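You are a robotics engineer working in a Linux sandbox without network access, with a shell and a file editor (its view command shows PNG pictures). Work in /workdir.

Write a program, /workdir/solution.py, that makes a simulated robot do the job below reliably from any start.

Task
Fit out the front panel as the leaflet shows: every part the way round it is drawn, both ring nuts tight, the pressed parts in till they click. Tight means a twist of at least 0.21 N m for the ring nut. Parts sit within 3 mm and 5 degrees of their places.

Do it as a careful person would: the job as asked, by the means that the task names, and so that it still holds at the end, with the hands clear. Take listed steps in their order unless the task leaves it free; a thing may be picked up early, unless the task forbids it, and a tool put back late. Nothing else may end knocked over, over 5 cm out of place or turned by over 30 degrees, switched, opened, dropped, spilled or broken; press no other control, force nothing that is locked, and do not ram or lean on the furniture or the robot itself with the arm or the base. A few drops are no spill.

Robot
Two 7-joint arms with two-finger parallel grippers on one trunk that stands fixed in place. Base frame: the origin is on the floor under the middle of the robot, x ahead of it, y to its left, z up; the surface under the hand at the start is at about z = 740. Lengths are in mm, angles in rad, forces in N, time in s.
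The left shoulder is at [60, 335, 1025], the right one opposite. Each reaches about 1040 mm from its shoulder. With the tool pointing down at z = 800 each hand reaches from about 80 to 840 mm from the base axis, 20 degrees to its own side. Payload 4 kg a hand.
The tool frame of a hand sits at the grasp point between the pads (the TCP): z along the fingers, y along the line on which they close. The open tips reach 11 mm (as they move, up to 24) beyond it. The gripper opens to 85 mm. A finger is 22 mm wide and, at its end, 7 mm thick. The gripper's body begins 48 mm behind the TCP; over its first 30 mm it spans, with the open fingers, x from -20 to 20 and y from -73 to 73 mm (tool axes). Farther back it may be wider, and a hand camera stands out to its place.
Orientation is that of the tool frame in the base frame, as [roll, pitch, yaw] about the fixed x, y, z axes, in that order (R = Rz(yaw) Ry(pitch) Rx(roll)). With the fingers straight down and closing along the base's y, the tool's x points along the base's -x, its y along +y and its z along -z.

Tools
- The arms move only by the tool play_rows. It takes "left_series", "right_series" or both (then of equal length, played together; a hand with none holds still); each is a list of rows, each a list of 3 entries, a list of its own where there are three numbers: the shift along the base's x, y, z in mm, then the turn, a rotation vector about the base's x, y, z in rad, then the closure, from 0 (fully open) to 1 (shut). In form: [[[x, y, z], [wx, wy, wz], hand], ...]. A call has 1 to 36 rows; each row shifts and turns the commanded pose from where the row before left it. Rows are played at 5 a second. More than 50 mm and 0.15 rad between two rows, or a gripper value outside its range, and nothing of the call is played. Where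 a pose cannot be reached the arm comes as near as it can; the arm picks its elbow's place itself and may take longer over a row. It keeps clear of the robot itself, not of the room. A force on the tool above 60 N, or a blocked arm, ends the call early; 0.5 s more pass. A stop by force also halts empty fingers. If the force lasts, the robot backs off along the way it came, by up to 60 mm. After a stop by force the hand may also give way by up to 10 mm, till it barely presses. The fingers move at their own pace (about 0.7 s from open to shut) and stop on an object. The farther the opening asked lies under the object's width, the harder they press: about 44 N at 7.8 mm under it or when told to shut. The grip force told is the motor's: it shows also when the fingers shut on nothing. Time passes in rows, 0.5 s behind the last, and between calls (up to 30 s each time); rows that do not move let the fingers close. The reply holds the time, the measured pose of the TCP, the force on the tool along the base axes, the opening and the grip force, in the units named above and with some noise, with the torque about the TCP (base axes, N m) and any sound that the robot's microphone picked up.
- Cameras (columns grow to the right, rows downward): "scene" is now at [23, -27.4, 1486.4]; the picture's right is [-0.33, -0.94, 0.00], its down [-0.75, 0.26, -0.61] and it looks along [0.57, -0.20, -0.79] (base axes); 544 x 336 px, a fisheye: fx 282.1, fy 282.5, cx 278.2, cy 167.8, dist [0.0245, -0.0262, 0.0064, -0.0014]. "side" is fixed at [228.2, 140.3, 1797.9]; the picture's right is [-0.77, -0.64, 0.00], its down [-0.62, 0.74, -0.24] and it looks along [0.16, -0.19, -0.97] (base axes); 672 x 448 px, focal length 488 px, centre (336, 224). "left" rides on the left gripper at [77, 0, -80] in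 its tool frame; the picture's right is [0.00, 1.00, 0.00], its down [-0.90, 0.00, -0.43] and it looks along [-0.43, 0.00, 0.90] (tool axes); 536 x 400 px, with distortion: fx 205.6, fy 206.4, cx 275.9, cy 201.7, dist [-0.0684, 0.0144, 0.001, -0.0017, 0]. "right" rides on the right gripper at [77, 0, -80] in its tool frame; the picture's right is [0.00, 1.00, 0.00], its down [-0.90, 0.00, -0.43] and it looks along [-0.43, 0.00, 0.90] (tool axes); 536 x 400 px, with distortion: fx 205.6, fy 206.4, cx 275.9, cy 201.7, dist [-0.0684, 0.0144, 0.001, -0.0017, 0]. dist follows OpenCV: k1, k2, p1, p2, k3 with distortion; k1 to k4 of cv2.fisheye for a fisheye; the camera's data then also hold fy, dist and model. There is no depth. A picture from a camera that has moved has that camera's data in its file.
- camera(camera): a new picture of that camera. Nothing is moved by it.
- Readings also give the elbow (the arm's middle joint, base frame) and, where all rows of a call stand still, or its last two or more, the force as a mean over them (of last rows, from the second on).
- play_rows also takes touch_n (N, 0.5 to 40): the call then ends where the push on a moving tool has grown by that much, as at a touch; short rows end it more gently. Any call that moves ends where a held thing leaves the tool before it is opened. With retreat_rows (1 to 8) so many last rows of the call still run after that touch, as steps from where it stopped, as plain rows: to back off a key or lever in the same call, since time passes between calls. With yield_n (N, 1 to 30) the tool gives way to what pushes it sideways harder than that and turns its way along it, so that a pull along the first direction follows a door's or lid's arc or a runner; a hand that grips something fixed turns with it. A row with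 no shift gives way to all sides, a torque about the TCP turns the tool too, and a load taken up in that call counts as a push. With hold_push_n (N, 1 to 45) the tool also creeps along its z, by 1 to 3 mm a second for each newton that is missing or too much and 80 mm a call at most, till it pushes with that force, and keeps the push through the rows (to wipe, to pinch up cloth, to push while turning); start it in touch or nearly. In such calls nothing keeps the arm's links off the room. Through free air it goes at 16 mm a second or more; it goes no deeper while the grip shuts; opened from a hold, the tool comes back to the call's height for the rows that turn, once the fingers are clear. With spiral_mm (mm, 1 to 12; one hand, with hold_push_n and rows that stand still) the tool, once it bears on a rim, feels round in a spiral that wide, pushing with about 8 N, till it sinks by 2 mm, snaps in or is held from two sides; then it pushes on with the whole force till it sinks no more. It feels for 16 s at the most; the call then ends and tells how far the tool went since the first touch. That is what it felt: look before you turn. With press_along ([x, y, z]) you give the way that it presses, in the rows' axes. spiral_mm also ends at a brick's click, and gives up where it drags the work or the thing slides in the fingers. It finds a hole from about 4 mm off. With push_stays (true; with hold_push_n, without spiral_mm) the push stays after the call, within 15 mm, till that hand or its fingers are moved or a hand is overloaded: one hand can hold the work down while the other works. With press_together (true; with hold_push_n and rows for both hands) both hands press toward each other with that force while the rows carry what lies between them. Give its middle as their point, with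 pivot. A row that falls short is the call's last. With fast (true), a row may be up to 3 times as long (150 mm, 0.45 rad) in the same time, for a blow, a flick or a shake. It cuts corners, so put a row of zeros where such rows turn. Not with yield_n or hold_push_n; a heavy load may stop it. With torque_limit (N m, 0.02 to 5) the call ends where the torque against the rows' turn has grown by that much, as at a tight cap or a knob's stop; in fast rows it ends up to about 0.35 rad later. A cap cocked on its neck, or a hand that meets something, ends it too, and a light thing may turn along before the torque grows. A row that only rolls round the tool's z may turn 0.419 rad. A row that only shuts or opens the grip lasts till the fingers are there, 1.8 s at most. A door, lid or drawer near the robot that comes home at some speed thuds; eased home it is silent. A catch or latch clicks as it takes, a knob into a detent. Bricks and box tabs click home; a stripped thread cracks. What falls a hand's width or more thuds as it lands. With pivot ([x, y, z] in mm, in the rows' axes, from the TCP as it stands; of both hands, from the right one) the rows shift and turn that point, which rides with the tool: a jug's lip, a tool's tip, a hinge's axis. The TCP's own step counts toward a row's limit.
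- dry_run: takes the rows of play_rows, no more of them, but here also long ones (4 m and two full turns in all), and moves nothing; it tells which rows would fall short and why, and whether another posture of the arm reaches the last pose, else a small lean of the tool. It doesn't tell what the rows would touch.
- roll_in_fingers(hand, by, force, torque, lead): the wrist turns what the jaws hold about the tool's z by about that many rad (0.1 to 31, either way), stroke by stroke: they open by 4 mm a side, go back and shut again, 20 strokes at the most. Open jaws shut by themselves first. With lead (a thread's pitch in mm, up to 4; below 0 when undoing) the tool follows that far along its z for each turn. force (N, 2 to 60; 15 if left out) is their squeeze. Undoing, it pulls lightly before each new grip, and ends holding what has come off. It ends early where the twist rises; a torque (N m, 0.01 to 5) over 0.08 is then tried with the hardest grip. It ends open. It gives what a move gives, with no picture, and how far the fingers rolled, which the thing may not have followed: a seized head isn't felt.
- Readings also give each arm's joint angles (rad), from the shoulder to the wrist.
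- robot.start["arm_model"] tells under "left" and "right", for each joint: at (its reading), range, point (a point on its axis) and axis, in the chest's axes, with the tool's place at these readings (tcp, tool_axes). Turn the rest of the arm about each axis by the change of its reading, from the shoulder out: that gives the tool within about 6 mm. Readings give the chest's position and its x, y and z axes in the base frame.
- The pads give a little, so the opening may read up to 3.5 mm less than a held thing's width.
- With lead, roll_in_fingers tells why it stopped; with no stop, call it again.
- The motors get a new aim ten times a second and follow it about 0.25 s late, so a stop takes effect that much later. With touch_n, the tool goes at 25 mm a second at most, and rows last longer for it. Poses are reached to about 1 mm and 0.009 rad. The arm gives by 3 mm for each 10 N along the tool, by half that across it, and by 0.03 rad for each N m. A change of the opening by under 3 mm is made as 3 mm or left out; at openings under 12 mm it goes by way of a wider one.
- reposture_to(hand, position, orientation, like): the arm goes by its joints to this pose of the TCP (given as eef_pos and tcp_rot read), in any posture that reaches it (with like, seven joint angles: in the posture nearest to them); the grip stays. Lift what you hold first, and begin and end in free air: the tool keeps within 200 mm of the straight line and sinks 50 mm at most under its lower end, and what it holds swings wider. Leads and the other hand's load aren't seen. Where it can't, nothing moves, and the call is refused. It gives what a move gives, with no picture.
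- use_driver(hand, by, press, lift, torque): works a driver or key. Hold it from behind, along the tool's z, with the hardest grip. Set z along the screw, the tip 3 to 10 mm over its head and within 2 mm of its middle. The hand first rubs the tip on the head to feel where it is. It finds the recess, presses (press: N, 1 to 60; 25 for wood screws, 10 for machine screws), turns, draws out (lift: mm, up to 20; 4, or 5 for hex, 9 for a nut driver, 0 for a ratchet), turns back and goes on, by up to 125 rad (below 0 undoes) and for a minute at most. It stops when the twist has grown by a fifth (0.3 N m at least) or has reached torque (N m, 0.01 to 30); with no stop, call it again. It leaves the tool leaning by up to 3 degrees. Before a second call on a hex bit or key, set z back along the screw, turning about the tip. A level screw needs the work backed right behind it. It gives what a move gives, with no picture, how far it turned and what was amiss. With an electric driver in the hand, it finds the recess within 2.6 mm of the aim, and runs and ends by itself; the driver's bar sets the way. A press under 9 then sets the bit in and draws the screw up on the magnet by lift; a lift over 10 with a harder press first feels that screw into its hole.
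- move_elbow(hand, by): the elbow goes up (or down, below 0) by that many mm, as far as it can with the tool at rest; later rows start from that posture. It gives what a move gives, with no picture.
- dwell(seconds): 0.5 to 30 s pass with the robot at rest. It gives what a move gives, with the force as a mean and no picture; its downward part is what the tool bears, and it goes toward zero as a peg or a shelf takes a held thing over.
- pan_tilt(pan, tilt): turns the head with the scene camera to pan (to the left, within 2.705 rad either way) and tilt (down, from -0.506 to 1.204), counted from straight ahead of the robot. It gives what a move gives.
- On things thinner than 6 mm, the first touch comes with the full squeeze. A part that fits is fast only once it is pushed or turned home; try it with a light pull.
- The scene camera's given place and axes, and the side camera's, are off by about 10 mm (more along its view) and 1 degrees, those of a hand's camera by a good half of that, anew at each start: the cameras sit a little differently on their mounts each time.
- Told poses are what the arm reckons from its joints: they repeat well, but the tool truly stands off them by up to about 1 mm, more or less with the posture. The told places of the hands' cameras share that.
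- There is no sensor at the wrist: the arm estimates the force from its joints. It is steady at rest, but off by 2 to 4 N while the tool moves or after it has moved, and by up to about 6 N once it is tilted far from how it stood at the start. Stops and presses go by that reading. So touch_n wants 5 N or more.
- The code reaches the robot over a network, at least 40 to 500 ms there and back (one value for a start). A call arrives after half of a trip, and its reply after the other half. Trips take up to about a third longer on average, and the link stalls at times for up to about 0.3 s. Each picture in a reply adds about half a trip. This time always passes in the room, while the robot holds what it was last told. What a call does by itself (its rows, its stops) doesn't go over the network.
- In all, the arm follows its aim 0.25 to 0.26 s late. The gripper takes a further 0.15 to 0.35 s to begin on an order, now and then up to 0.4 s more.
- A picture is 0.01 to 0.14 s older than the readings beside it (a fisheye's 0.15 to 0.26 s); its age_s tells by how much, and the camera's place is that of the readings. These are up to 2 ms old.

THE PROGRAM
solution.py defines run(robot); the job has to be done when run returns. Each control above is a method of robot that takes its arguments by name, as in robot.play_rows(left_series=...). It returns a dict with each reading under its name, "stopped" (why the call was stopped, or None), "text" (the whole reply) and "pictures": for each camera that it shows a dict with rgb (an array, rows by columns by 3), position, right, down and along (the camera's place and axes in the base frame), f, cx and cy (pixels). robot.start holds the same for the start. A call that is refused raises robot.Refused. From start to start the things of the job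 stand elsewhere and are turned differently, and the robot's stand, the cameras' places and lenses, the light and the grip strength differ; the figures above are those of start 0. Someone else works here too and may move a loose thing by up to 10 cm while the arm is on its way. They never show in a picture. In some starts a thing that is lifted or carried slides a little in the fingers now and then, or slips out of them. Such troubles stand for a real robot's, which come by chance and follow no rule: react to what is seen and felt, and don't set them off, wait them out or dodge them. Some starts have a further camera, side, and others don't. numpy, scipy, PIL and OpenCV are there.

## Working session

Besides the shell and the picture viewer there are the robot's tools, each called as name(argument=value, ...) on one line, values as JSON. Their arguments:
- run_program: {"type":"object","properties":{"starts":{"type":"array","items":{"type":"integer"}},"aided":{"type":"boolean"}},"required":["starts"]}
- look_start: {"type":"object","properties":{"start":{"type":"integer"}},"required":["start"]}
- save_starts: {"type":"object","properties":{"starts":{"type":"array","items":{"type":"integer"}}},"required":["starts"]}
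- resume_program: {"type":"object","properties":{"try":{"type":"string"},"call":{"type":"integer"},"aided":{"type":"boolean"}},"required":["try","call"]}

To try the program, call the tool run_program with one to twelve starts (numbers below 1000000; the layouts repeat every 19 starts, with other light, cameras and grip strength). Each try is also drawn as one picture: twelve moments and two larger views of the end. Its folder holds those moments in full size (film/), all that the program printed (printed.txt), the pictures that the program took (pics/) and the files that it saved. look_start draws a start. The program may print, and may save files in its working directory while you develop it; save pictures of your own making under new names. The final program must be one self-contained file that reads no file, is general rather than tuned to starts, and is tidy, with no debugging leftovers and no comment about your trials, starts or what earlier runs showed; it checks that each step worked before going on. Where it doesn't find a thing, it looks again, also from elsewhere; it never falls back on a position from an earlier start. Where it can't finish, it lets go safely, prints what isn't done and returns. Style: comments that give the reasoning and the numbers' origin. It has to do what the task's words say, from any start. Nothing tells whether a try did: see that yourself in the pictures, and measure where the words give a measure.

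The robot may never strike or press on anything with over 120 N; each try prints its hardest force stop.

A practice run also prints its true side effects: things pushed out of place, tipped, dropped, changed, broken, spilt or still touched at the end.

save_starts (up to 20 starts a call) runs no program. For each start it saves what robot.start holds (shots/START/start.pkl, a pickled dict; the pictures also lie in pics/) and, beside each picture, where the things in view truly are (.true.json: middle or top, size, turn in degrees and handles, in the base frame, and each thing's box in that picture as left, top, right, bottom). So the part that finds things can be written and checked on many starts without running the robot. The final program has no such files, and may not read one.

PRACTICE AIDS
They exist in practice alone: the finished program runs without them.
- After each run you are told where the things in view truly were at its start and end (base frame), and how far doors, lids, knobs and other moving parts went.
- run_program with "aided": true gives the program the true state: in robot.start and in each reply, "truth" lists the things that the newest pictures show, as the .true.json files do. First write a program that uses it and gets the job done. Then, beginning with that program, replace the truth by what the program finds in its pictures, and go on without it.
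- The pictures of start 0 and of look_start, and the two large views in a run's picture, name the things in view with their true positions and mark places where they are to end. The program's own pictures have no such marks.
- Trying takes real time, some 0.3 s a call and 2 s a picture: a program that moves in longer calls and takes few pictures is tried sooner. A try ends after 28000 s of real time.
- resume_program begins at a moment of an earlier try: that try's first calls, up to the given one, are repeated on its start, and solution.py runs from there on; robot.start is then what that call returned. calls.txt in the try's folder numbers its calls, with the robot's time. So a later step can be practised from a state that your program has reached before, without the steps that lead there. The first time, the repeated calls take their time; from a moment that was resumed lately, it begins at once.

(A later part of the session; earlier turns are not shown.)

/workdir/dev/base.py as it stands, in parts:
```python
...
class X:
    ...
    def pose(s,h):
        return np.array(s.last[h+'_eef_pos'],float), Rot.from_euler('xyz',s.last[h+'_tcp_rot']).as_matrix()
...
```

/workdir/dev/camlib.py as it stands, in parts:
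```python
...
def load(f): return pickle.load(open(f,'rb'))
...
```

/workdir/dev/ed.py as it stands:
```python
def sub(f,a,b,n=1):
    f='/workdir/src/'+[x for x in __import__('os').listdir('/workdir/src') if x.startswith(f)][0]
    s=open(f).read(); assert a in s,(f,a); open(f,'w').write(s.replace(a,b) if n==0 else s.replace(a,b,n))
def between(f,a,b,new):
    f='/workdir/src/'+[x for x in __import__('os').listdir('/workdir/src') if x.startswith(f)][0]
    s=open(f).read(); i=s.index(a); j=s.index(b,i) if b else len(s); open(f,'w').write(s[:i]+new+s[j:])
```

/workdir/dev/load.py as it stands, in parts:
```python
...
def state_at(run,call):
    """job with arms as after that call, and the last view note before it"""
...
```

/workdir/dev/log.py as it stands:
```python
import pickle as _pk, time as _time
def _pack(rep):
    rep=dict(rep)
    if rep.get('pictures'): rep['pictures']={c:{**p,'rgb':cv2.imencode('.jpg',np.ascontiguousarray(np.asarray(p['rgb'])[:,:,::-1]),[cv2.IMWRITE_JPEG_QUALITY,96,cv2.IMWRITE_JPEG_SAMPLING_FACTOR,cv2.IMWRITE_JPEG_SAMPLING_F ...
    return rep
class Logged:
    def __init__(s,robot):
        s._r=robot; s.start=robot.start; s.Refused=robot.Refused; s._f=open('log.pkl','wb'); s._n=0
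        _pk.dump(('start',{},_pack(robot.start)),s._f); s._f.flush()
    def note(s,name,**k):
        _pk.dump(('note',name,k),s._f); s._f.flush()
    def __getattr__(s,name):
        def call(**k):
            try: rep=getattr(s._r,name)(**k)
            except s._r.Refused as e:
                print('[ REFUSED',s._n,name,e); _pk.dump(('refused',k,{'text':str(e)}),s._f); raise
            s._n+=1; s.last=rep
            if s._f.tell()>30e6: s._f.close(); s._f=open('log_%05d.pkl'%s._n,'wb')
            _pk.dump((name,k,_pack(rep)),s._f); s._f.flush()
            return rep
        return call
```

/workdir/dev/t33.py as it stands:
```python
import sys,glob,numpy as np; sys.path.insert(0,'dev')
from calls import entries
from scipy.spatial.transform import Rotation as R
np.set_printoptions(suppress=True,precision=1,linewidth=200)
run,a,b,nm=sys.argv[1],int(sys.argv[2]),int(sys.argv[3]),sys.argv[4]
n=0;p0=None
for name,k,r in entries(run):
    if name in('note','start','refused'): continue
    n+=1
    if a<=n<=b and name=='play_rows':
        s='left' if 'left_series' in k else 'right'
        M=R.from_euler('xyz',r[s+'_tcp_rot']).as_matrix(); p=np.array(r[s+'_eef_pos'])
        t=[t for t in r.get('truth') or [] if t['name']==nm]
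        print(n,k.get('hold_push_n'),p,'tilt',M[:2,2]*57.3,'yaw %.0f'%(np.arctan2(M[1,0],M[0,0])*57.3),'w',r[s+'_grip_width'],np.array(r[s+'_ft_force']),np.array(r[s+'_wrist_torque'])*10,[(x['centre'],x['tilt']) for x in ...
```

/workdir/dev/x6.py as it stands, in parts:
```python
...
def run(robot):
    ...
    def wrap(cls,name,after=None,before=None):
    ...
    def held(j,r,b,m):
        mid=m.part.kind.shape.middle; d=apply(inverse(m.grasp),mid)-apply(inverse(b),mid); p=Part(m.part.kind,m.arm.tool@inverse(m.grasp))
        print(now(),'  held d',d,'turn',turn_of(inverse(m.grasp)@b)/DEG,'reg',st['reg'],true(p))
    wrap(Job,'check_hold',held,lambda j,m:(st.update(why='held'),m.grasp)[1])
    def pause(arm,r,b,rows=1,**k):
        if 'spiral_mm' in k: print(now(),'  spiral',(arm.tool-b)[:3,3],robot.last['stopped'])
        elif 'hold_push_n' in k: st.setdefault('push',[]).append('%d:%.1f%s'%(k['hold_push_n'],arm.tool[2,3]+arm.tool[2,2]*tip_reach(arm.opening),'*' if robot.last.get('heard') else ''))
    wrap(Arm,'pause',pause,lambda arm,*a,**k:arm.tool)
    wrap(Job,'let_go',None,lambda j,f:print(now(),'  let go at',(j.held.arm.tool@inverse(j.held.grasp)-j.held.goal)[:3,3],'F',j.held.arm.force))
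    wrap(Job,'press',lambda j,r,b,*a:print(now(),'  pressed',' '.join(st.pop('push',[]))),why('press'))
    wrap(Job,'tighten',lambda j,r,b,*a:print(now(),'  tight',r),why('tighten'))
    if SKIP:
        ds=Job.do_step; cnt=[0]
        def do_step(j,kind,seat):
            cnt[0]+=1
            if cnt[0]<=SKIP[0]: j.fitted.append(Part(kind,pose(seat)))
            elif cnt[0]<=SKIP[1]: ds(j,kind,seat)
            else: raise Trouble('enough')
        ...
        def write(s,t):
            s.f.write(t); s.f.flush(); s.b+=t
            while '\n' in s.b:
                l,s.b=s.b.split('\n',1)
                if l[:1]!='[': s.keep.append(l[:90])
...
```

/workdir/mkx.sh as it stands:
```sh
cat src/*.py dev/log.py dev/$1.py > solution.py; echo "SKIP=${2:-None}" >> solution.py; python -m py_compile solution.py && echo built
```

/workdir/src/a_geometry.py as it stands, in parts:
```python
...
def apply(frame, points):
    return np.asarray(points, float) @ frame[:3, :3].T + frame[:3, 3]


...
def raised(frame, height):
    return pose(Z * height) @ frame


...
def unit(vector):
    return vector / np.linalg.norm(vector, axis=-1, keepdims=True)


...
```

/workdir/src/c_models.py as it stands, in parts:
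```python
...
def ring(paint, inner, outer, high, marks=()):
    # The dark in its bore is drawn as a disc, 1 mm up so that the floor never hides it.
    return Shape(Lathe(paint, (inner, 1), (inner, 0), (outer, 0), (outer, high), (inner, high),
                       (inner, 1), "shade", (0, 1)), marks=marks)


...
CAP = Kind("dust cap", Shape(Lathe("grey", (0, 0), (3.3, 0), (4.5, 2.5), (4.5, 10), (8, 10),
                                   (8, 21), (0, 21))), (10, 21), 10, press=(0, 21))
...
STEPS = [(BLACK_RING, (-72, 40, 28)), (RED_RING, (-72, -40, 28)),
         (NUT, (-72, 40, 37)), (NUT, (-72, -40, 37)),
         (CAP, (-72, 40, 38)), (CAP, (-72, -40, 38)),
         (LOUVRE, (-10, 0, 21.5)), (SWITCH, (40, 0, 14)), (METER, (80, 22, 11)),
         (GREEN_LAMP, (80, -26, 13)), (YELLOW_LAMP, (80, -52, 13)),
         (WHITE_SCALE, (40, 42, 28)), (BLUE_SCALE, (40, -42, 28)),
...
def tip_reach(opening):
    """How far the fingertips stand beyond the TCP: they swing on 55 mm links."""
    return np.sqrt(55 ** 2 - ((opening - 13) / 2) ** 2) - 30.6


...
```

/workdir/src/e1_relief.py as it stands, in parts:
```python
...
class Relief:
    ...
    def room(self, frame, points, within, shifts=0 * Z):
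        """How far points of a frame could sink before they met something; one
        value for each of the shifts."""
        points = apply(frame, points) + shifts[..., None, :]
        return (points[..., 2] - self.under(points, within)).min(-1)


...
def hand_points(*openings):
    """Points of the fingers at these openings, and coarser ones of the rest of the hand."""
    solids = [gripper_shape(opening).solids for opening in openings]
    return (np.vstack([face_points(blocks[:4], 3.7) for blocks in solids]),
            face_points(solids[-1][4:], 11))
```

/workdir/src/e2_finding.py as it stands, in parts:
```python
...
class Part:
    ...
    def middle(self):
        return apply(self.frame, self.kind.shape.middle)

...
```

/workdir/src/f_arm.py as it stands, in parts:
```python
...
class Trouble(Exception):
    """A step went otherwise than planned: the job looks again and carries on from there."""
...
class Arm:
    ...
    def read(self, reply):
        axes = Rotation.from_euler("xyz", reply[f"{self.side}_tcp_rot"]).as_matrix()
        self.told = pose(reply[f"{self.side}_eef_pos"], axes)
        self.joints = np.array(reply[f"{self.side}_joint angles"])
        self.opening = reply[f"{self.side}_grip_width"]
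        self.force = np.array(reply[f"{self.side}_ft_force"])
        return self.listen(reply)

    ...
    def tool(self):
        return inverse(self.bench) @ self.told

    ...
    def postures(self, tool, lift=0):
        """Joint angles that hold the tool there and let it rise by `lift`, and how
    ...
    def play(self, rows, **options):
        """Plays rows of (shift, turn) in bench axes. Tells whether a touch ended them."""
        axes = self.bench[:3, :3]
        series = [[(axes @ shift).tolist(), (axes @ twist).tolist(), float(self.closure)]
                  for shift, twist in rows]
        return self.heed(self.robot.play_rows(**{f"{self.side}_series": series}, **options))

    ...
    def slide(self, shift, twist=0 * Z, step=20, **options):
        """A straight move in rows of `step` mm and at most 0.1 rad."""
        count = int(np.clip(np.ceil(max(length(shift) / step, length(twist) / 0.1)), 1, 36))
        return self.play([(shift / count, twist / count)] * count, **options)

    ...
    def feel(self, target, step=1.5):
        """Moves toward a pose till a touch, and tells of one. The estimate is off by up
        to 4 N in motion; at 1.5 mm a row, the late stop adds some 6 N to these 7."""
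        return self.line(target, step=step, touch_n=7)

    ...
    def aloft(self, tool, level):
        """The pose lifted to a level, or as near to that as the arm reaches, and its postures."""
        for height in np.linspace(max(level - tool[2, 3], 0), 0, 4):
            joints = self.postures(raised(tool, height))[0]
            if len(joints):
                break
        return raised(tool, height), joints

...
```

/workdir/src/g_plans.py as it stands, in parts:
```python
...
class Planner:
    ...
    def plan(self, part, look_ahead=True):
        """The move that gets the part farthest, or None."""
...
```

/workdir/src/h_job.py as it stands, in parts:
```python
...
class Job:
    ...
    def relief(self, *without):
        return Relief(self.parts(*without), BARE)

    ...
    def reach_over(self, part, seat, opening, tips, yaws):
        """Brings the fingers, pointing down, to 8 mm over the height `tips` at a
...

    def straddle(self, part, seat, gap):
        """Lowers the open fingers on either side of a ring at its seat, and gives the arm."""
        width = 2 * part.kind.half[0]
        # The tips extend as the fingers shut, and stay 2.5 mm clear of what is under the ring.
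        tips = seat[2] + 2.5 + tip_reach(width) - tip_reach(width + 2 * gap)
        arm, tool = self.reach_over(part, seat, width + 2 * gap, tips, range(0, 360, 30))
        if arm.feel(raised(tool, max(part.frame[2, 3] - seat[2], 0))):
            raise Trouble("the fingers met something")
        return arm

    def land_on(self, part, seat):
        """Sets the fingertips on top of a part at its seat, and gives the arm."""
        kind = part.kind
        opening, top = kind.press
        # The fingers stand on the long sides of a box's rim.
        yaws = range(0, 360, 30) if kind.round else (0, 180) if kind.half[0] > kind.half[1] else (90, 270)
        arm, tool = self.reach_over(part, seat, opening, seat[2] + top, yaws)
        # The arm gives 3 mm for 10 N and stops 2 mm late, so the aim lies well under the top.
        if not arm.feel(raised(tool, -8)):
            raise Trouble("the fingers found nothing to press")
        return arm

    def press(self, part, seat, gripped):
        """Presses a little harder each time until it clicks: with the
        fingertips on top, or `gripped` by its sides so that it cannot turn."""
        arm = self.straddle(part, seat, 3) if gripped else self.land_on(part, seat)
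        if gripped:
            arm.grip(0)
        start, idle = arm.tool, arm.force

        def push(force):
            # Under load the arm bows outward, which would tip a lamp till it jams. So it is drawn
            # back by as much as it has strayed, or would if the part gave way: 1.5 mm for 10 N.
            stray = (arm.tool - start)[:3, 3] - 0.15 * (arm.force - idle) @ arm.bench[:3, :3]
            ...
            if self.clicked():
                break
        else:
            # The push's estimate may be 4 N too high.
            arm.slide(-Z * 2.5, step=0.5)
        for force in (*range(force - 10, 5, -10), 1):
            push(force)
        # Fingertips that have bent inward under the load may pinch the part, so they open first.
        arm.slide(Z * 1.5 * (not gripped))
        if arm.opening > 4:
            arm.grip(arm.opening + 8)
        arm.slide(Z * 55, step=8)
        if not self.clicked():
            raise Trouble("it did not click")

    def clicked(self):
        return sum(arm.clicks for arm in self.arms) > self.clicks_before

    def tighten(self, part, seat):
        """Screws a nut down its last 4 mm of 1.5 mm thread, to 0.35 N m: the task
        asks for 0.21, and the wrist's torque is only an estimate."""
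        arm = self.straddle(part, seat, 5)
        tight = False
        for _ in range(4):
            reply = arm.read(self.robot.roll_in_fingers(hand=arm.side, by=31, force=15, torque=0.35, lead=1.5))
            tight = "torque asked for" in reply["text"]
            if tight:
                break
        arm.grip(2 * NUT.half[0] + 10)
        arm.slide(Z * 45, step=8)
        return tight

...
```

```bash
cd /workdir && export OMP_NUM_THREADS=1 && python - <<'EOF'
s=open('dev/x6.py').read()
s=s.replace("wrap(Job,'press',lambda j,r,b,*a:","wrap(Job,'press',lambda j,r,b,*a,**k:")
a=s.index("        elif 'hold_push_n' in k: st.setdefault"); b=s.index("\n",a)
line=s[a:b]
s=s[:a]+s[b+1:]
s=s.replace("    wrap(Job,'let_go'","    def played(arm,r,b,rows,**k):\n        if 'hold_push_n' in k and 'spiral_mm' not in k: st.setdefault('push',[]).append('%d:%.1f%s'%(k['hold_push_n'],arm.tool[2,3]+arm.tool[2,2]*tip_reach(arm.opening),'*' if robot.last.get('heard') else ''))\n    wrap(Arm,'play',played)\n    wrap(Job,'let_go'")
open('dev/x6.py','w').write(s)
EOF
grep -n "push\|played" dev/x6.py | cut -c1-150; python dev/t33.py runs/017_start21 326 338 none; python dev/t33.py runs/017_start42 326 338 none;  python dev/t33.py runs/017_start49 336 348 none; grep -B3 -A3 "no clear way" runs/017_start39/trace.txt | cut -c1-170
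```

```text
48:    def played(arm,r,b,rows,**k):
49:        if 'hold_push_n' in k and 'spiral_mm' not in k: st.setdefault('push',[]).append('%d:%.1f%s'%(k['hold_push_n'],arm.tool[2,3]+arm.tool[2,2]*t
50:    wrap(Arm,'play',played)
52:    wrap(Job,'press',lambda j,r,b,*a,**k:print(now(),'  pressed',' '.join(st.pop('push',[]))),why('press'))
326 None [325.9 130.1 882.4] tilt [-0.3  0.3] yaw 60 w 0.0 [ 0.6  0.3 -0.1] [-1.   1.5 -0.5] [] None
327 None [326.2 129.9 853.6] tilt [ 0.1 -0. ] yaw 60 w 0.0 [0.5 0.5 0.3] [-0.7 -0.2  0.4] [] None
328 None [326.4 130.1 846.1] tilt [ 0.1 -0. ] yaw 60 w 0.0 [0.6 0.2 0.8] [-0.1  1.4 -0.3] [] None
329 None [326.7 130.3 839.3] tilt [ 0.1 -0. ] yaw 60 w 0.0 [1.5 0.7 2.9] [-0.1  2.3 -0.1] [] None
330 5 [326.8 130.1 839.3] tilt [ 0.2 -0.1] yaw 60 w 0.0 [1.3 0.7 4.7] [-0.3  2.3 -0.1] [] None
331 10 [326.9 129.9 839.1] tilt [ 0.2 -0.1] yaw 60 w 0.0 [0.4 1.4 9.7] [-0.4  2.6 -0.2] [] None
332 15 [326.8 129.9 839. ] tilt [ 0.3 -0.2] yaw 60 w 0.0 [ 0.3  1.2 16.6] [-0.2  2.2 -0.2] [] None
333 20 [326.8 130.1 838.9] tilt [ 0.4 -0.3] yaw 60 w 0.0 [-0.3  0.3 19.3] [-0.7  2.3 -0.3] [] None
334 25 [326.5 130.3 837.8] tilt [ 0.5 -0.3] yaw 60 w 0.0 [ 0.5  1.7 22.8] [-0.7  3.2 -0.4] [] snap
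335 15 [326.5 130.2 837.8] tilt [ 0.4 -0.2] yaw 60 w 0.0 [ 2.4  1.7 15.1] [-0.7  2.6 -0.5] [] None
336 1 [325.1 131.4 838.2] tilt [ 0.1 -0. ] yaw 60 w 0.0 [1.4 0.3 1.4] [ 0.   2.4 -0.2] [] None
337 None [325.3 131.6 840.2] tilt [ 0.2 -0.1] yaw 60 w 0.0 [0.8 0.7 1. ] [-0.4  1.8  0.1] [] None
338 None [325.1 131.6 895.1] tilt [ 0.2 -0.1] yaw 60 w 0.0 [ 0.  -1.2 -0.5] [ 1.7  0.6 -0.7] [] None
326 None [475.4  81.  882.5] tilt [ 0.1 -0.1] yaw 150 w 0.0 [ 1.2 -1.2 -1.4] [ 1.7  0.7 -1.8] [] None
327 None [476.7  79.6 852.8] tilt [-0.3 -0.2] yaw 150 w 0.0 [-0.5 -0.2 -1. ] [-2.6 -1.3  0. ] [] None
328 None [476.5  80.4 847.2] tilt [-0.2 -0.1] yaw 150 w 0.0 [ 0.3 -1.9 -0.4] [ 0.5 -0.7  0.1] [] None
329 None [476.3  80.1 839.6] tilt [ 0.3 -0.2] yaw 150 w 0.0 [ 1.2 -1.9 -0.5] [ 0.3 -0.3 -0.7] [] None
330 5 [476.5  80.2 839.4] tilt [ 0.4 -0.1] yaw 150 w 0.0 [ 0.1 -3.5  5.1] [-0.1  0.1 -0.7] [] None
331 10 [476.4  80.1 839.3] tilt [0.6 0. ] yaw 150 w 0.0 [ 0.3 -3.5  9.2] [-0.1 -0.1 -0.7] [] None
332 15 [476.5  80.2 839.2] tilt [0.6 0.1] yaw 150 w 0.0 [-1.1 -5.1 15.3] [-0.5  0.2 -0.7] [] None
333 20 [476.5  80.4 839. ] tilt [0.6 0.2] yaw 150 w 0.0 [-2.4 -5.4 19.3] [-2.2  0.1 -0.8] [] None
334 25 [476.   80.1 838. ] tilt [0.7 0.5] yaw 150 w 0.0 [-1.9 -5.9 24.8] [-0.7 -0.1  0.2] [] snap
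335 15 [476.   80.  838.1] tilt [0.6 0.5] yaw 150 w 0.0 [ 0.5 -3.  15.4] [ 0.2 -0.7  0.1] [] None
336 1 [475.1  79.  838.5] tilt [0.3 0.2] yaw 150 w 0.0 [1.9 0.6 1.8] [-0.8 -0.8 -0.4] [] None
337 None [473.8  77.7 838.3] tilt [0.3 0.2] yaw 150 w 0.0 [-0.2 -1.  -0.6] [ 0.3 -1.5 -0.7] [] None
338 None [474.5  77.3 893.7] tilt [0.4 0.3] yaw 150 w 0.0 [ 2.  -0.6 -1. ] [-1.9  2.9 -1.1] [] None
336 None [425.1  30.7 882.5] tilt [-0.1 -0.3] yaw -60 w 0.0 [-0.1 -0.2  0.1] [-0.7 -0.1 -2.1] [] None
337 None [425.6  30.7 851.6] tilt [-0.   0.2] yaw -60 w 0.0 [-0.2  1.5  0.9] [-1.8 -0.8  0.2] [] None
338 None [426.1  30.1 846.7] tilt [-0.  -0.4] yaw -60 w 0.0 [0.  1.4 0.2] [-2.5 -0.6 -0.3] [] None
339 None [426.5  30.2 839.2] tilt [0. 0.] yaw -60 w 0.0 [-0.9  2.1  0.6] [-3.7 -1.5 -0.6] [] None
340 5 [426.6  30.1 839.1] tilt [ 0.1 -0.1] yaw -60 w 0.0 [-0.3  2.7  3.7] [-3.6 -1.6 -0.6] [] None
341 10 [426.7  30.1 838.9] tilt [0.2 0. ] yaw -60 w 0.0 [-1.6  3.9  9.5] [-3.1 -1.3 -0.5] [] None
342 15 [426.8  30.2 838.8] tilt [ 0.3 -0.1] yaw -60 w 0.0 [-2.7  4.  15. ] [-3.  -0.8 -0.5] [] None
343 20 [426.7  30.1 838.5] tilt [ 0.4 -0.2] yaw -60 w 0.0 [-2.5  4.8 20.1] [-2.8 -0.6 -0.5] [] None
344 25 [426.4  30.5 837.7] tilt [ 0.5 -0.2] yaw -60 w 0.0 [-3.8  5.4 25.9] [-2.7 -0.8  0. ] [] snap
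345 15 [426.4  30.5 837.8] tilt [ 0.5 -0.2] yaw -60 w 0.0 [-1.3  3.  14.5] [-3.3 -1.3 -0.1] [] None
346 1 [424.   31.6 837.8] tilt [-0. -0.] yaw -60 w 0.0 [-0.6  1.   1. ] [-1.7 -1.2 -0.2] [] None
347 None [423.9  31.6 838.8] tilt [-0. -0.] yaw -60 w 0.0 [-0.9  0.8 -0.4] [-2.2 -1.  -0.4] [] None
348 None [424.4  31.8 894.6] tilt [-0. -0.] yaw -60 w 0.0 [-1.2  1.  -1.6] [-2.  -1.3 -2.2] [] None
[ 729  192 c260] see ring nut at [-71.9 -40.1  36.6] tilt 0 yaw -102.4 b 0.50 TRUE d[ 0.1 -0.1 -0.4] tilt 0 yaw 1.0
[ 729  199 c267] see dust cap at [-171.3    5.7    8. ] tilt 90 yaw -142.9 b 0.72 TRUE d[-0.3 -0.3 -0. ] tilt 90 yaw 72.0
[ 729  200 c267]   fit r  o26 55/127>35/133 drop 4.0 cost 2.89 
dust cap: there is no clear way for the hand; looking again
[ 729  206 c278] see dust cap at [-171.4    5.8    8. ] tilt 90 yaw -125.6 b 0.73 TRUE d[-0.4 -0.2  0. ] tilt 90 yaw 72.0
[ 729  206 c278]   fit r  o26 55/-53>35/-60 drop 4.0 cost 3.24 
dust cap: there is no clear way for the hand; looking again
[ 729  213 c289] see dust cap at [-171.3    5.8    8. ] tilt 90 yaw 46.4 b 0.70 TRUE d[-0.3 -0.2 -0. ] tilt 90 yaw 72.0
[ 729  218 c289]   shift r  o26 0/-53>0/30 drop 0.0 cost 0.17 [ -51. -185.]
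[ 821  218 c297]   picked: refit [-0.1 -0.1 -0. ] w 16.0/16.0
```

```bash
cd /workdir && export OMP_NUM_THREADS=1 && cat > /tmp/e.py <<'EOF'
exec(open('/workdir/dev/ed.py').read())
between('h_','        start, idle = arm.tool, arm.force\n','        # Fingertips that have bent','''        start, idle, strayed = arm.tool, arm.force, np.zeros(3)
        for force in range(5, 50, 5):
            # Under load the arm bows outward, which would tip a lamp till it jams. So it is drawn
            # back by as much as it has strayed, or would if the part gave way: 1.5 mm for 10 N.
            stray = (arm.tool - start)[:3, 3] - 0.15 * (arm.force - idle) @ arm.bench[:3, :3]
            arm.play([(stray * (-0.2, -0.2, 0), 0 * Z)] * 5, hold_push_n=force)
            strayed += stray
            if self.clicked():
                break
        else:
            # The push's estimate may be 4 N too high.
            arm.slide(-Z * 2.5, step=0.5)
        arm.play([(strayed * (share, share, 0), 0 * Z) for share in (0.5, 0.3, 0.2, 0, 0)], hold_push_n=1)
''')
EOF
python /tmp/e.py; sh mkx.sh x6; cat > /tmp/t.py <<'EOF'
exec(open('dev/load.py').read())
job,note=state_at('runs/017_start39',267)
part=[p for p in job.loose if p.kind is CAP and p.middle[0]<-160][0]
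seat=np.array(STEPS[4][1],float)
pl=Planner(job.arms[::-1],job.relief(part),seat,[]); m=pl.plan(part); tool=part.frame@m.grasp; print(m.arm.side,tool.round(2))
back = unit(Z - tool[:3, 1] * tool[2, 1]); goal=pose(back*40)@tool; arm=m.arm
rel=job.relief(); points=np.vstack(hand_points(85))
print(arm.postures(tool)[1].round(2))
for lv in (0,60,80,100,130,160,250):
    t,j=arm.aloft(goal,lv); print(lv,t[:3,3],len(j),rel.room(t,points,16),apply(t,points)[:,2].min())
EOF
python /tmp/t.py
```

```text
built
right [[  -0.3    0.8    0.5 -184.8]
 [   0.5    0.6   -0.7   22.7]
 [  -0.8    0.    -0.6   24.2]
 [   0.     0.     0.     1. ]]
[0.4]
0 [-184.8   22.7   64.2] 1 37.633975896945145 31.226616008038484
60 [-184.8   22.7   64.2] 1 37.633975896945145 31.226616008038484
80 [-184.8   22.7   74.7] 1 48.15086059052119 41.74350070161453
100 [-184.8   22.7   76.1] 1 49.55908491039983 43.15172502149317
130 [-184.8   22.7   64.2] 1 37.633975896945145 31.226616008038484
160 [-184.8   22.7   64.2] 1 37.633975896945145 31.226616008038484
250 [-184.8   22.7   64.2] 1 37.633975896945145 31.226616008038484
```

run_program(starts=[19,31], aided=true)

```text
start 19: the program ran to its end; ended at 2065 s after 1014 calls; force stops 0; side effects: none; picture: runs/018_start19/film.png
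truly, at the start (base frame, mm): black insulating ring middle [420.0, -222.0, 759.0], turned 2.0 degrees; red insulating ring middle [416.0, -282.0, 759.0], turned 170.0 degrees; vent louvre middle [574.0, 99.0, 765.0], turned -73.0 degrees; current meter middle [345.0, 145.0, 768.0], turned 104.0 degrees; rocker switch middle [514.0, 215.0, 762.0], turned -132.0 degrees; green lamp middle [435.0, 311.0, 746.0], turned -137.0 degrees; yellow lamp middle [547.0, -160.0, 761.0], turned -4.0 degrees; dust cap middle [351.0, 38.0, 763.0], turned -108.0 degrees; dust cap middle [385.0, 274.0, 748.0], turned 86.0 degrees; white scale ring middle [583.0, -205.0, 759.0], turned -90.0 degrees; blue scale ring middle [568.0, -294.0, 759.0], turned 149.0 degrees; pointer knob middle [553.0, -411.0, 748.0], turned -43.0 degrees; pointer knob middle [457.0, 47.0, 763.0], turned -61.0 degrees; ring nut middle [423.0, -345.0, 760.0], turned -90.0 degrees; ring nut middle [503.0, -345.0, 760.0], turned -90.0 degrees; panel plate middle [498.0, -60.0, 783.0], turned -90.0 degrees
truly, at the end (base frame, mm): black insulating ring middle [426.0, -20.0, 787.0], turned 4.0 degrees; red insulating ring middle [427.0, -100.0, 787.0], turned 163.0 degrees; vent louvre middle [489.0, -60.0, 787.0], turned -90.0 degrees; current meter middle [579.0, -38.0, 780.0], turned -90.0 degrees; rocker switch middle [539.0, -60.0, 782.0], turned -90.0 degrees; green lamp middle [579.0, -86.0, 782.0], turned 104.0 degrees; yellow lamp middle [579.0, -112.0, 782.0], turned -120.0 degrees; dust cap middle [427.0, -20.0, 804.0], turned 153.0 degrees; dust cap middle [427.0, -100.0, 804.0], turned 59.0 degrees; white scale ring middle [539.0, -18.0, 787.0], turned -89.0 degrees; blue scale ring middle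 [539.0, -102.0, 787.0], turned -91.0 degrees; pointer knob middle [539.0, -102.0, 800.0], turned -88.0 degrees; pointer knob middle [539.0, -18.0, 800.0], turned -89.0 degrees; ring nut middle [427.0, -20.0, 797.0], turned -98.0 degrees; ring nut middle [427.0, -100.0, 797.0], turned -100.0 degrees
The panel is fitted out. 1 [2059  348 c1012]

start 31: the program ran to its end; ended at 2344 s after 1099 calls; force stops 0; side effects: none; picture: runs/018_start31/film.png
truly, at the start (base frame, mm): black insulating ring middle [373.0, -55.0, 759.0], turned -90.0 degrees; red insulating ring middle [373.0, -125.0, 759.0], turned -90.0 degrees; vent louvre middle [561.0, 277.0, 765.0], turned 78.0 degrees; current meter middle [370.0, 428.0, 761.0], turned 87.0 degrees; rocker switch middle [280.0, 129.0, 762.0], turned -145.0 degrees; green lamp middle [394.0, 196.0, 761.0], turned -107.0 degrees; yellow lamp middle [307.0, 175.0, 761.0], turned -75.0 degrees; dust cap middle [316.0, 424.0, 748.0], turned 96.0 degrees; dust cap middle [333.0, 257.0, 763.0], turned -12.0 degrees; white scale ring middle [536.0, -37.0, 759.0], turned 77.0 degrees; blue scale ring middle [554.0, -138.0, 759.0], turned -146.0 degrees; pointer knob middle [568.0, -259.0, 748.0], turned -44.0 degrees; pointer knob middle [333.0, -207.0, 763.0], turned -175.0 degrees; ring nut middle [373.0, -195.0, 760.0], turned -90.0 degrees; ring nut middle [453.0, -195.0, 760.0], turned -90.0 degrees; panel plate middle [448.0, 90.0, 783.0], turned -90.0 degrees
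truly, at the end (base frame, mm): black insulating ring middle [376.0, 130.0, 787.0], turned -86.0 degrees; red insulating ring middle [376.0, 50.0, 787.0], turned -91.0 degrees; vent louvre middle [438.0, 90.0, 787.0], turned -90.0 degrees; current meter middle [528.0, 112.0, 780.0], turned -90.0 degrees; rocker switch middle [488.0, 90.0, 782.0], turned -90.0 degrees; green lamp middle [528.0, 64.0, 782.0], turned -101.0 degrees; yellow lamp middle [528.0, 38.0, 782.0], turned -137.0 degrees; dust cap middle [376.0, 50.0, 804.0], turned -118.0 degrees; dust cap middle [376.0, 130.0, 804.0], turned -89.0 degrees; white scale ring middle [488.0, 132.0, 787.0], turned -90.0 degrees; blue scale ring middle [488.0, 48.0, 787.0], turned -91.0 degrees; pointer knob middle [488.0, 48.0, 800.0], turned -90.0 degrees; pointer knob middle [488.0, 132.0, 800.0], turned -89.0 degrees; ring nut middle [376.0, 130.0, 797.0], turned -99.0 degrees; ring nut middle [376.0, 50.0, 797.0], turned -92.0 degrees
dust cap: something is in the way of the part; looking again
blue scale ring: it did not click; looking again
The panel is fitted out. 3 [2326  394 c1099]
```

```bash
cd /workdir && export OMP_NUM_THREADS=1 && grep -h -A3 "see .*\(scale ring\|knob\|lamp\) at \[ *\(39\|40\|41\|79\|80\)" runs/018_start*/trace.txt | grep "pressed\|click\|see .* at \[ *\(39\|40\|41\|79\|80\)" | cut -c7-190; grep -B6 -A6 "in the way" runs/018_start31/trace.txt | cut -c1-170
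```

```text
 246 c646] see green lamp at [ 79.9 -25.9  14.9] tilt 0 yaw 74.8 b 0.66 TRUE d[-0.1  0.1  0.9] tilt 0 yaw 193.0
 246 c660]   pressed 5:41.9 10:41.8 15:41.6 20:41.5 25:40.8* 1:41.6
 272 c733] see yellow lamp at [ 79.6 -52.   15. ] tilt 0 yaw -59.8 b 0.72 TRUE d[-0.4 -0.   1. ] tilt 0 yaw -30.0
 272 c747]   pressed 5:42.0 10:41.9 15:41.7 20:41.6 25:40.6* 1:41.0
 285 c779] see white scale ring at [40.  42.2 29.4] tilt 0 yaw 0.2 b 0.42 TRUE d[0.1 0.2 0.4] tilt 0 yaw 0.0
 285 c797]   pressed 5:32.3 10:32.3 15:32.2 20:32.2 25:32.1 30:32.0 35:29.2* 1:29.1
 297 c829] see blue scale ring at [ 40.5 -42.2  28.1] tilt 0 yaw 0.5 b 0.46 TRUE d[ 0.5 -0.2 -0.9] tilt 0 yaw 0.0
 298 c846]   pressed 5:30.6 10:30.6 15:30.5 20:30.5 25:30.4 30:29.1* 1:29.2
 314 c884] see pointer knob at [40.4 41.8 38.1] tilt 0 yaw 0.9 b 0.51 TRUE d[ 0.6 -0.2  0.8] tilt 0 yaw 1.0
 314 c899]   pressed 5:54.0 10:53.9 15:53.8 20:53.7 25:53.6 30:52.7* 1:52.9
 348 c995] see pointer knob at [ 40.2 -42.1  37.7] tilt 0 yaw 1.8 b 0.55 TRUE d[ 0.5 -0.1  0.4] tilt 0 yaw 2.0
 348 c1009]   pressed 5:53.8 10:53.7 15:53.6 20:53.4 25:52.4* 1:52.6
 273 c705] see green lamp at [ 79.6 -25.8  14.8] tilt 0 yaw -110.1 b 0.62 TRUE d[-0.4 -0.8  0.8] tilt 0 yaw -11.0
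 273 c717]   pressed 5:42.0 10:41.8 15:40.7* 1:42.5
 308 c790] see yellow lamp at [ 80.  -51.7  15.4] tilt 0 yaw -103.7 b 0.61 TRUE d[-1.   0.3  1.4] tilt 0 yaw -47.0
 308 c803]   pressed 5:42.1 10:41.8 15:41.6 20:40.5* 1:43.4
 320 c839] see white scale ring at [40.1 41.8 29.5] tilt 0 yaw 0.0 b 0.42 TRUE d[-0.9 -0.2  0.5] tilt 0 yaw 0.0
 320 c857]   pressed 5:33.1 10:33.0 15:33.0 20:32.9 25:32.9 30:32.8 35:31.6* 1:31.6
 333 c890] see blue scale ring at [ 39.9 -42.2  28.1] tilt 0 yaw -0.4 b 0.41 TRUE d[-1.1 -0.2 -0.9] tilt 0 yaw 0.0
cale ring: it did not click; looking again
 337 c918] see blue scale ring at [ 39.3 -42.1  28.1] tilt 0 yaw -0.6 b 0.41 TRUE d[-0.7 -0.2 -0.9] tilt 0 yaw -1.0
 337 c935]   pressed 5:29.8 10:29.8 15:29.7 20:29.7 25:29.6 30:29.5 35:29.1 40:27.8 45:27.8 1:28.8 5:36.7 10:36.6 15:36.6 20:36.5 25:36.4 30:36.4 35:35.5* 1:35.6
 348 c974] see pointer knob at [40.  42.1 38.3] tilt 0 yaw -0.2 b 0.48 TRUE d[0.3 0.1 1. ] tilt 0 yaw 1.0
 348 c988]   pressed 5:54.5 10:54.4 15:54.3 20:54.2 25:53.0* 1:54.6
 379 c1028] see pointer knob at [  80.3 -259.4   10.5] tilt 90 yaw 29.4 b 0.55 TRUE d[-0.7  0.6  0.5] tilt 90 yaw 120.0
 389 c1056] see pointer knob at [  79.5 -258.     0. ] tilt 0 yaw -166.6 b 0.75 TRUE d[-0.8 -0.1  0.7] tilt 0 yaw 194.0
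 393 c1082] see pointer knob at [ 39.8 -41.8  37.9] tilt 0 yaw -1.2 b 0.51 TRUE d[0.1 0.2 0.6] tilt 0 yaw 0.0
 394 c1095]   pressed 5:54.0 10:53.9 15:53.8 20:52.7* 1:56.0
[ 814  168 c321] see dust cap at [-72.2  40.1  38.5] tilt 0 yaw -118.1 b 0.82 TRUE d[-0.2  0.1 -1. ] tilt 0 yaw 1.0
[ 838  168 c334]   pressed 5:59.8 10:59.7 15:59.5 20:58.6* 1:59.3
[ 849  175 c343] see dust cap at [-132.7  335.    -7.1] tilt 90 yaw 2.6 b 0.36 TRUE d[-0.7  2.  -0.1] tilt 90 yaw 186.0
[ 849  179 c343]   shift l  o39 16/-93>10/-91 drop 0.0 cost 0.29 [ -80. -150.]
[ 874  179 c351]   picked: refit [-0.6  0.6  0. ] w 29.0/28.8
[ 886  180 c358]   held d [1.  0.2 0.2] turn [ 1.4 -0.9  0.4] reg [0. 0. 0.]  TRUE d[-0.3 -4.8  8.2] tilt 3 yaw 180.0
dust cap: something is in the way of the part; looking again
[ 904  180 c367]   let go at [  3.4 483.7   7.5] F [1.1 0.6 0.8]
[ 917  192 c378] see dust cap at [-132.8  334.9   -7.1] tilt 90 yaw -173.7 b 0.39 TRUE d[-0.8  1.9 -0.1] tilt 90 yaw 186.0
[ 917  198 c378]   shift l  o39 1/85>25/60 drop 0.0 cost 1.26 [ -80. -150.]
[ 957  198 c388]   picked: refit [ 0.2  0.2 -0. ] w 28.7/28.8
[ 967  198 c395]   held d [ 1.3 -0.5  0.2] turn [0.1 0.8 0.7] reg [0. 0. 0.]  TRUE d[-0.4  1.1  2.3] tilt 1 yaw 150.0
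[ 971  198 c396]   let go at [0.6 0.7 3.3] F [0.9 0.2 3.4]
```

```bash
cd /workdir && export OMP_NUM_THREADS=1 && cat > /tmp/e.py <<'EOF'
exec(open('/workdir/dev/ed.py').read())
between('h_','    def straddle(','    def land_on(','''    def straddle(self, part, seat, gap, proud):
        """Lowers the open fingers on either side of a ring that stands `proud` over its seat."""
        width = 2 * part.kind.half[0]
        # The tips extend as the fingers shut, and stay 2.5 mm clear of what is under the ring.
        tips = seat[2] + 2.5 + tip_reach(width) - tip_reach(width + 2 * gap)
        arm, tool = self.reach_over(part, seat, width + 2 * gap, tips, range(0, 360, 30))
        if arm.feel(raised(tool, proud)):
            raise Trouble("the fingers met something")
        return arm

''')
sub('h_','self.straddle(part, seat, 3) if','self.straddle(part, seat, 3, part.kind.proud) if')
sub('h_','self.straddle(part, seat, 5)','self.straddle(part, seat, 5, max(part.frame[2, 3] - seat[2], 0))')
sub('h_','''        for force in range(5, 50, 5):
''','''        # Push fits take up to 45 N; a gripped part slides in the pads beyond 35.
        for force in range(5, 36 if gripped else 46, 5):
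''')
sub('h_','''        else:
            # The push's estimate may be 4 N too high.
''','''        if not (gripped or self.clicked()):
            # The push's estimate may be 4 N too high.
''')
sub('h_','''        arm.slide(Z * 1.5 * (not gripped))
''','''        if not gripped:
            arm.slide(Z * 1.5)
''')
EOF
python /tmp/e.py; sed -n '/def press/,/def clicked/p' src/h_job.py; sh mkx.sh x6
```

```text
    def press(self, part, seat, gripped):
        """Presses a little harder each time until it clicks: with the
        fingertips on top, or `gripped` by its sides so that it cannot turn."""
        arm = self.straddle(part, seat, 3, part.kind.proud) if gripped else self.land_on(part, seat)
        if gripped:
            arm.grip(0)
        start, idle, strayed = arm.tool, arm.force, np.zeros(3)
        # Push fits take up to 45 N; a gripped part slides in the pads beyond 35.
        for force in range(5, 36 if gripped else 46, 5):
            # Under load the arm bows outward, which would tip a lamp till it jams. So it is drawn
            # back by as much as it has strayed, or would if the part gave way: 1.5 mm for 10 N.
            stray = (arm.tool - start)[:3, 3] - 0.15 * (arm.force - idle) @ arm.bench[:3, :3]
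            arm.play([(stray * (-0.2, -0.2, 0), 0 * Z)] * 5, hold_push_n=force)
            strayed += stray
            if self.clicked():
                break
        if not (gripped or self.clicked()):
            # The push's estimate may be 4 N too high.
            arm.slide(-Z * 2.5, step=0.5)
        arm.play([(strayed * (share, share, 0), 0 * Z) for share in (0.5, 0.3, 0.2, 0, 0)], hold_push_n=1)
        # Fingertips that have bent inward under the load may pinch the part, so they open first.
        if not gripped:
            arm.slide(Z * 1.5)
        if arm.opening > 4:
            arm.grip(arm.opening + 8)
        arm.slide(Z * 55, step=8)
        if not self.clicked():
            raise Trouble("it did not click")

    def clicked(self):
built
```

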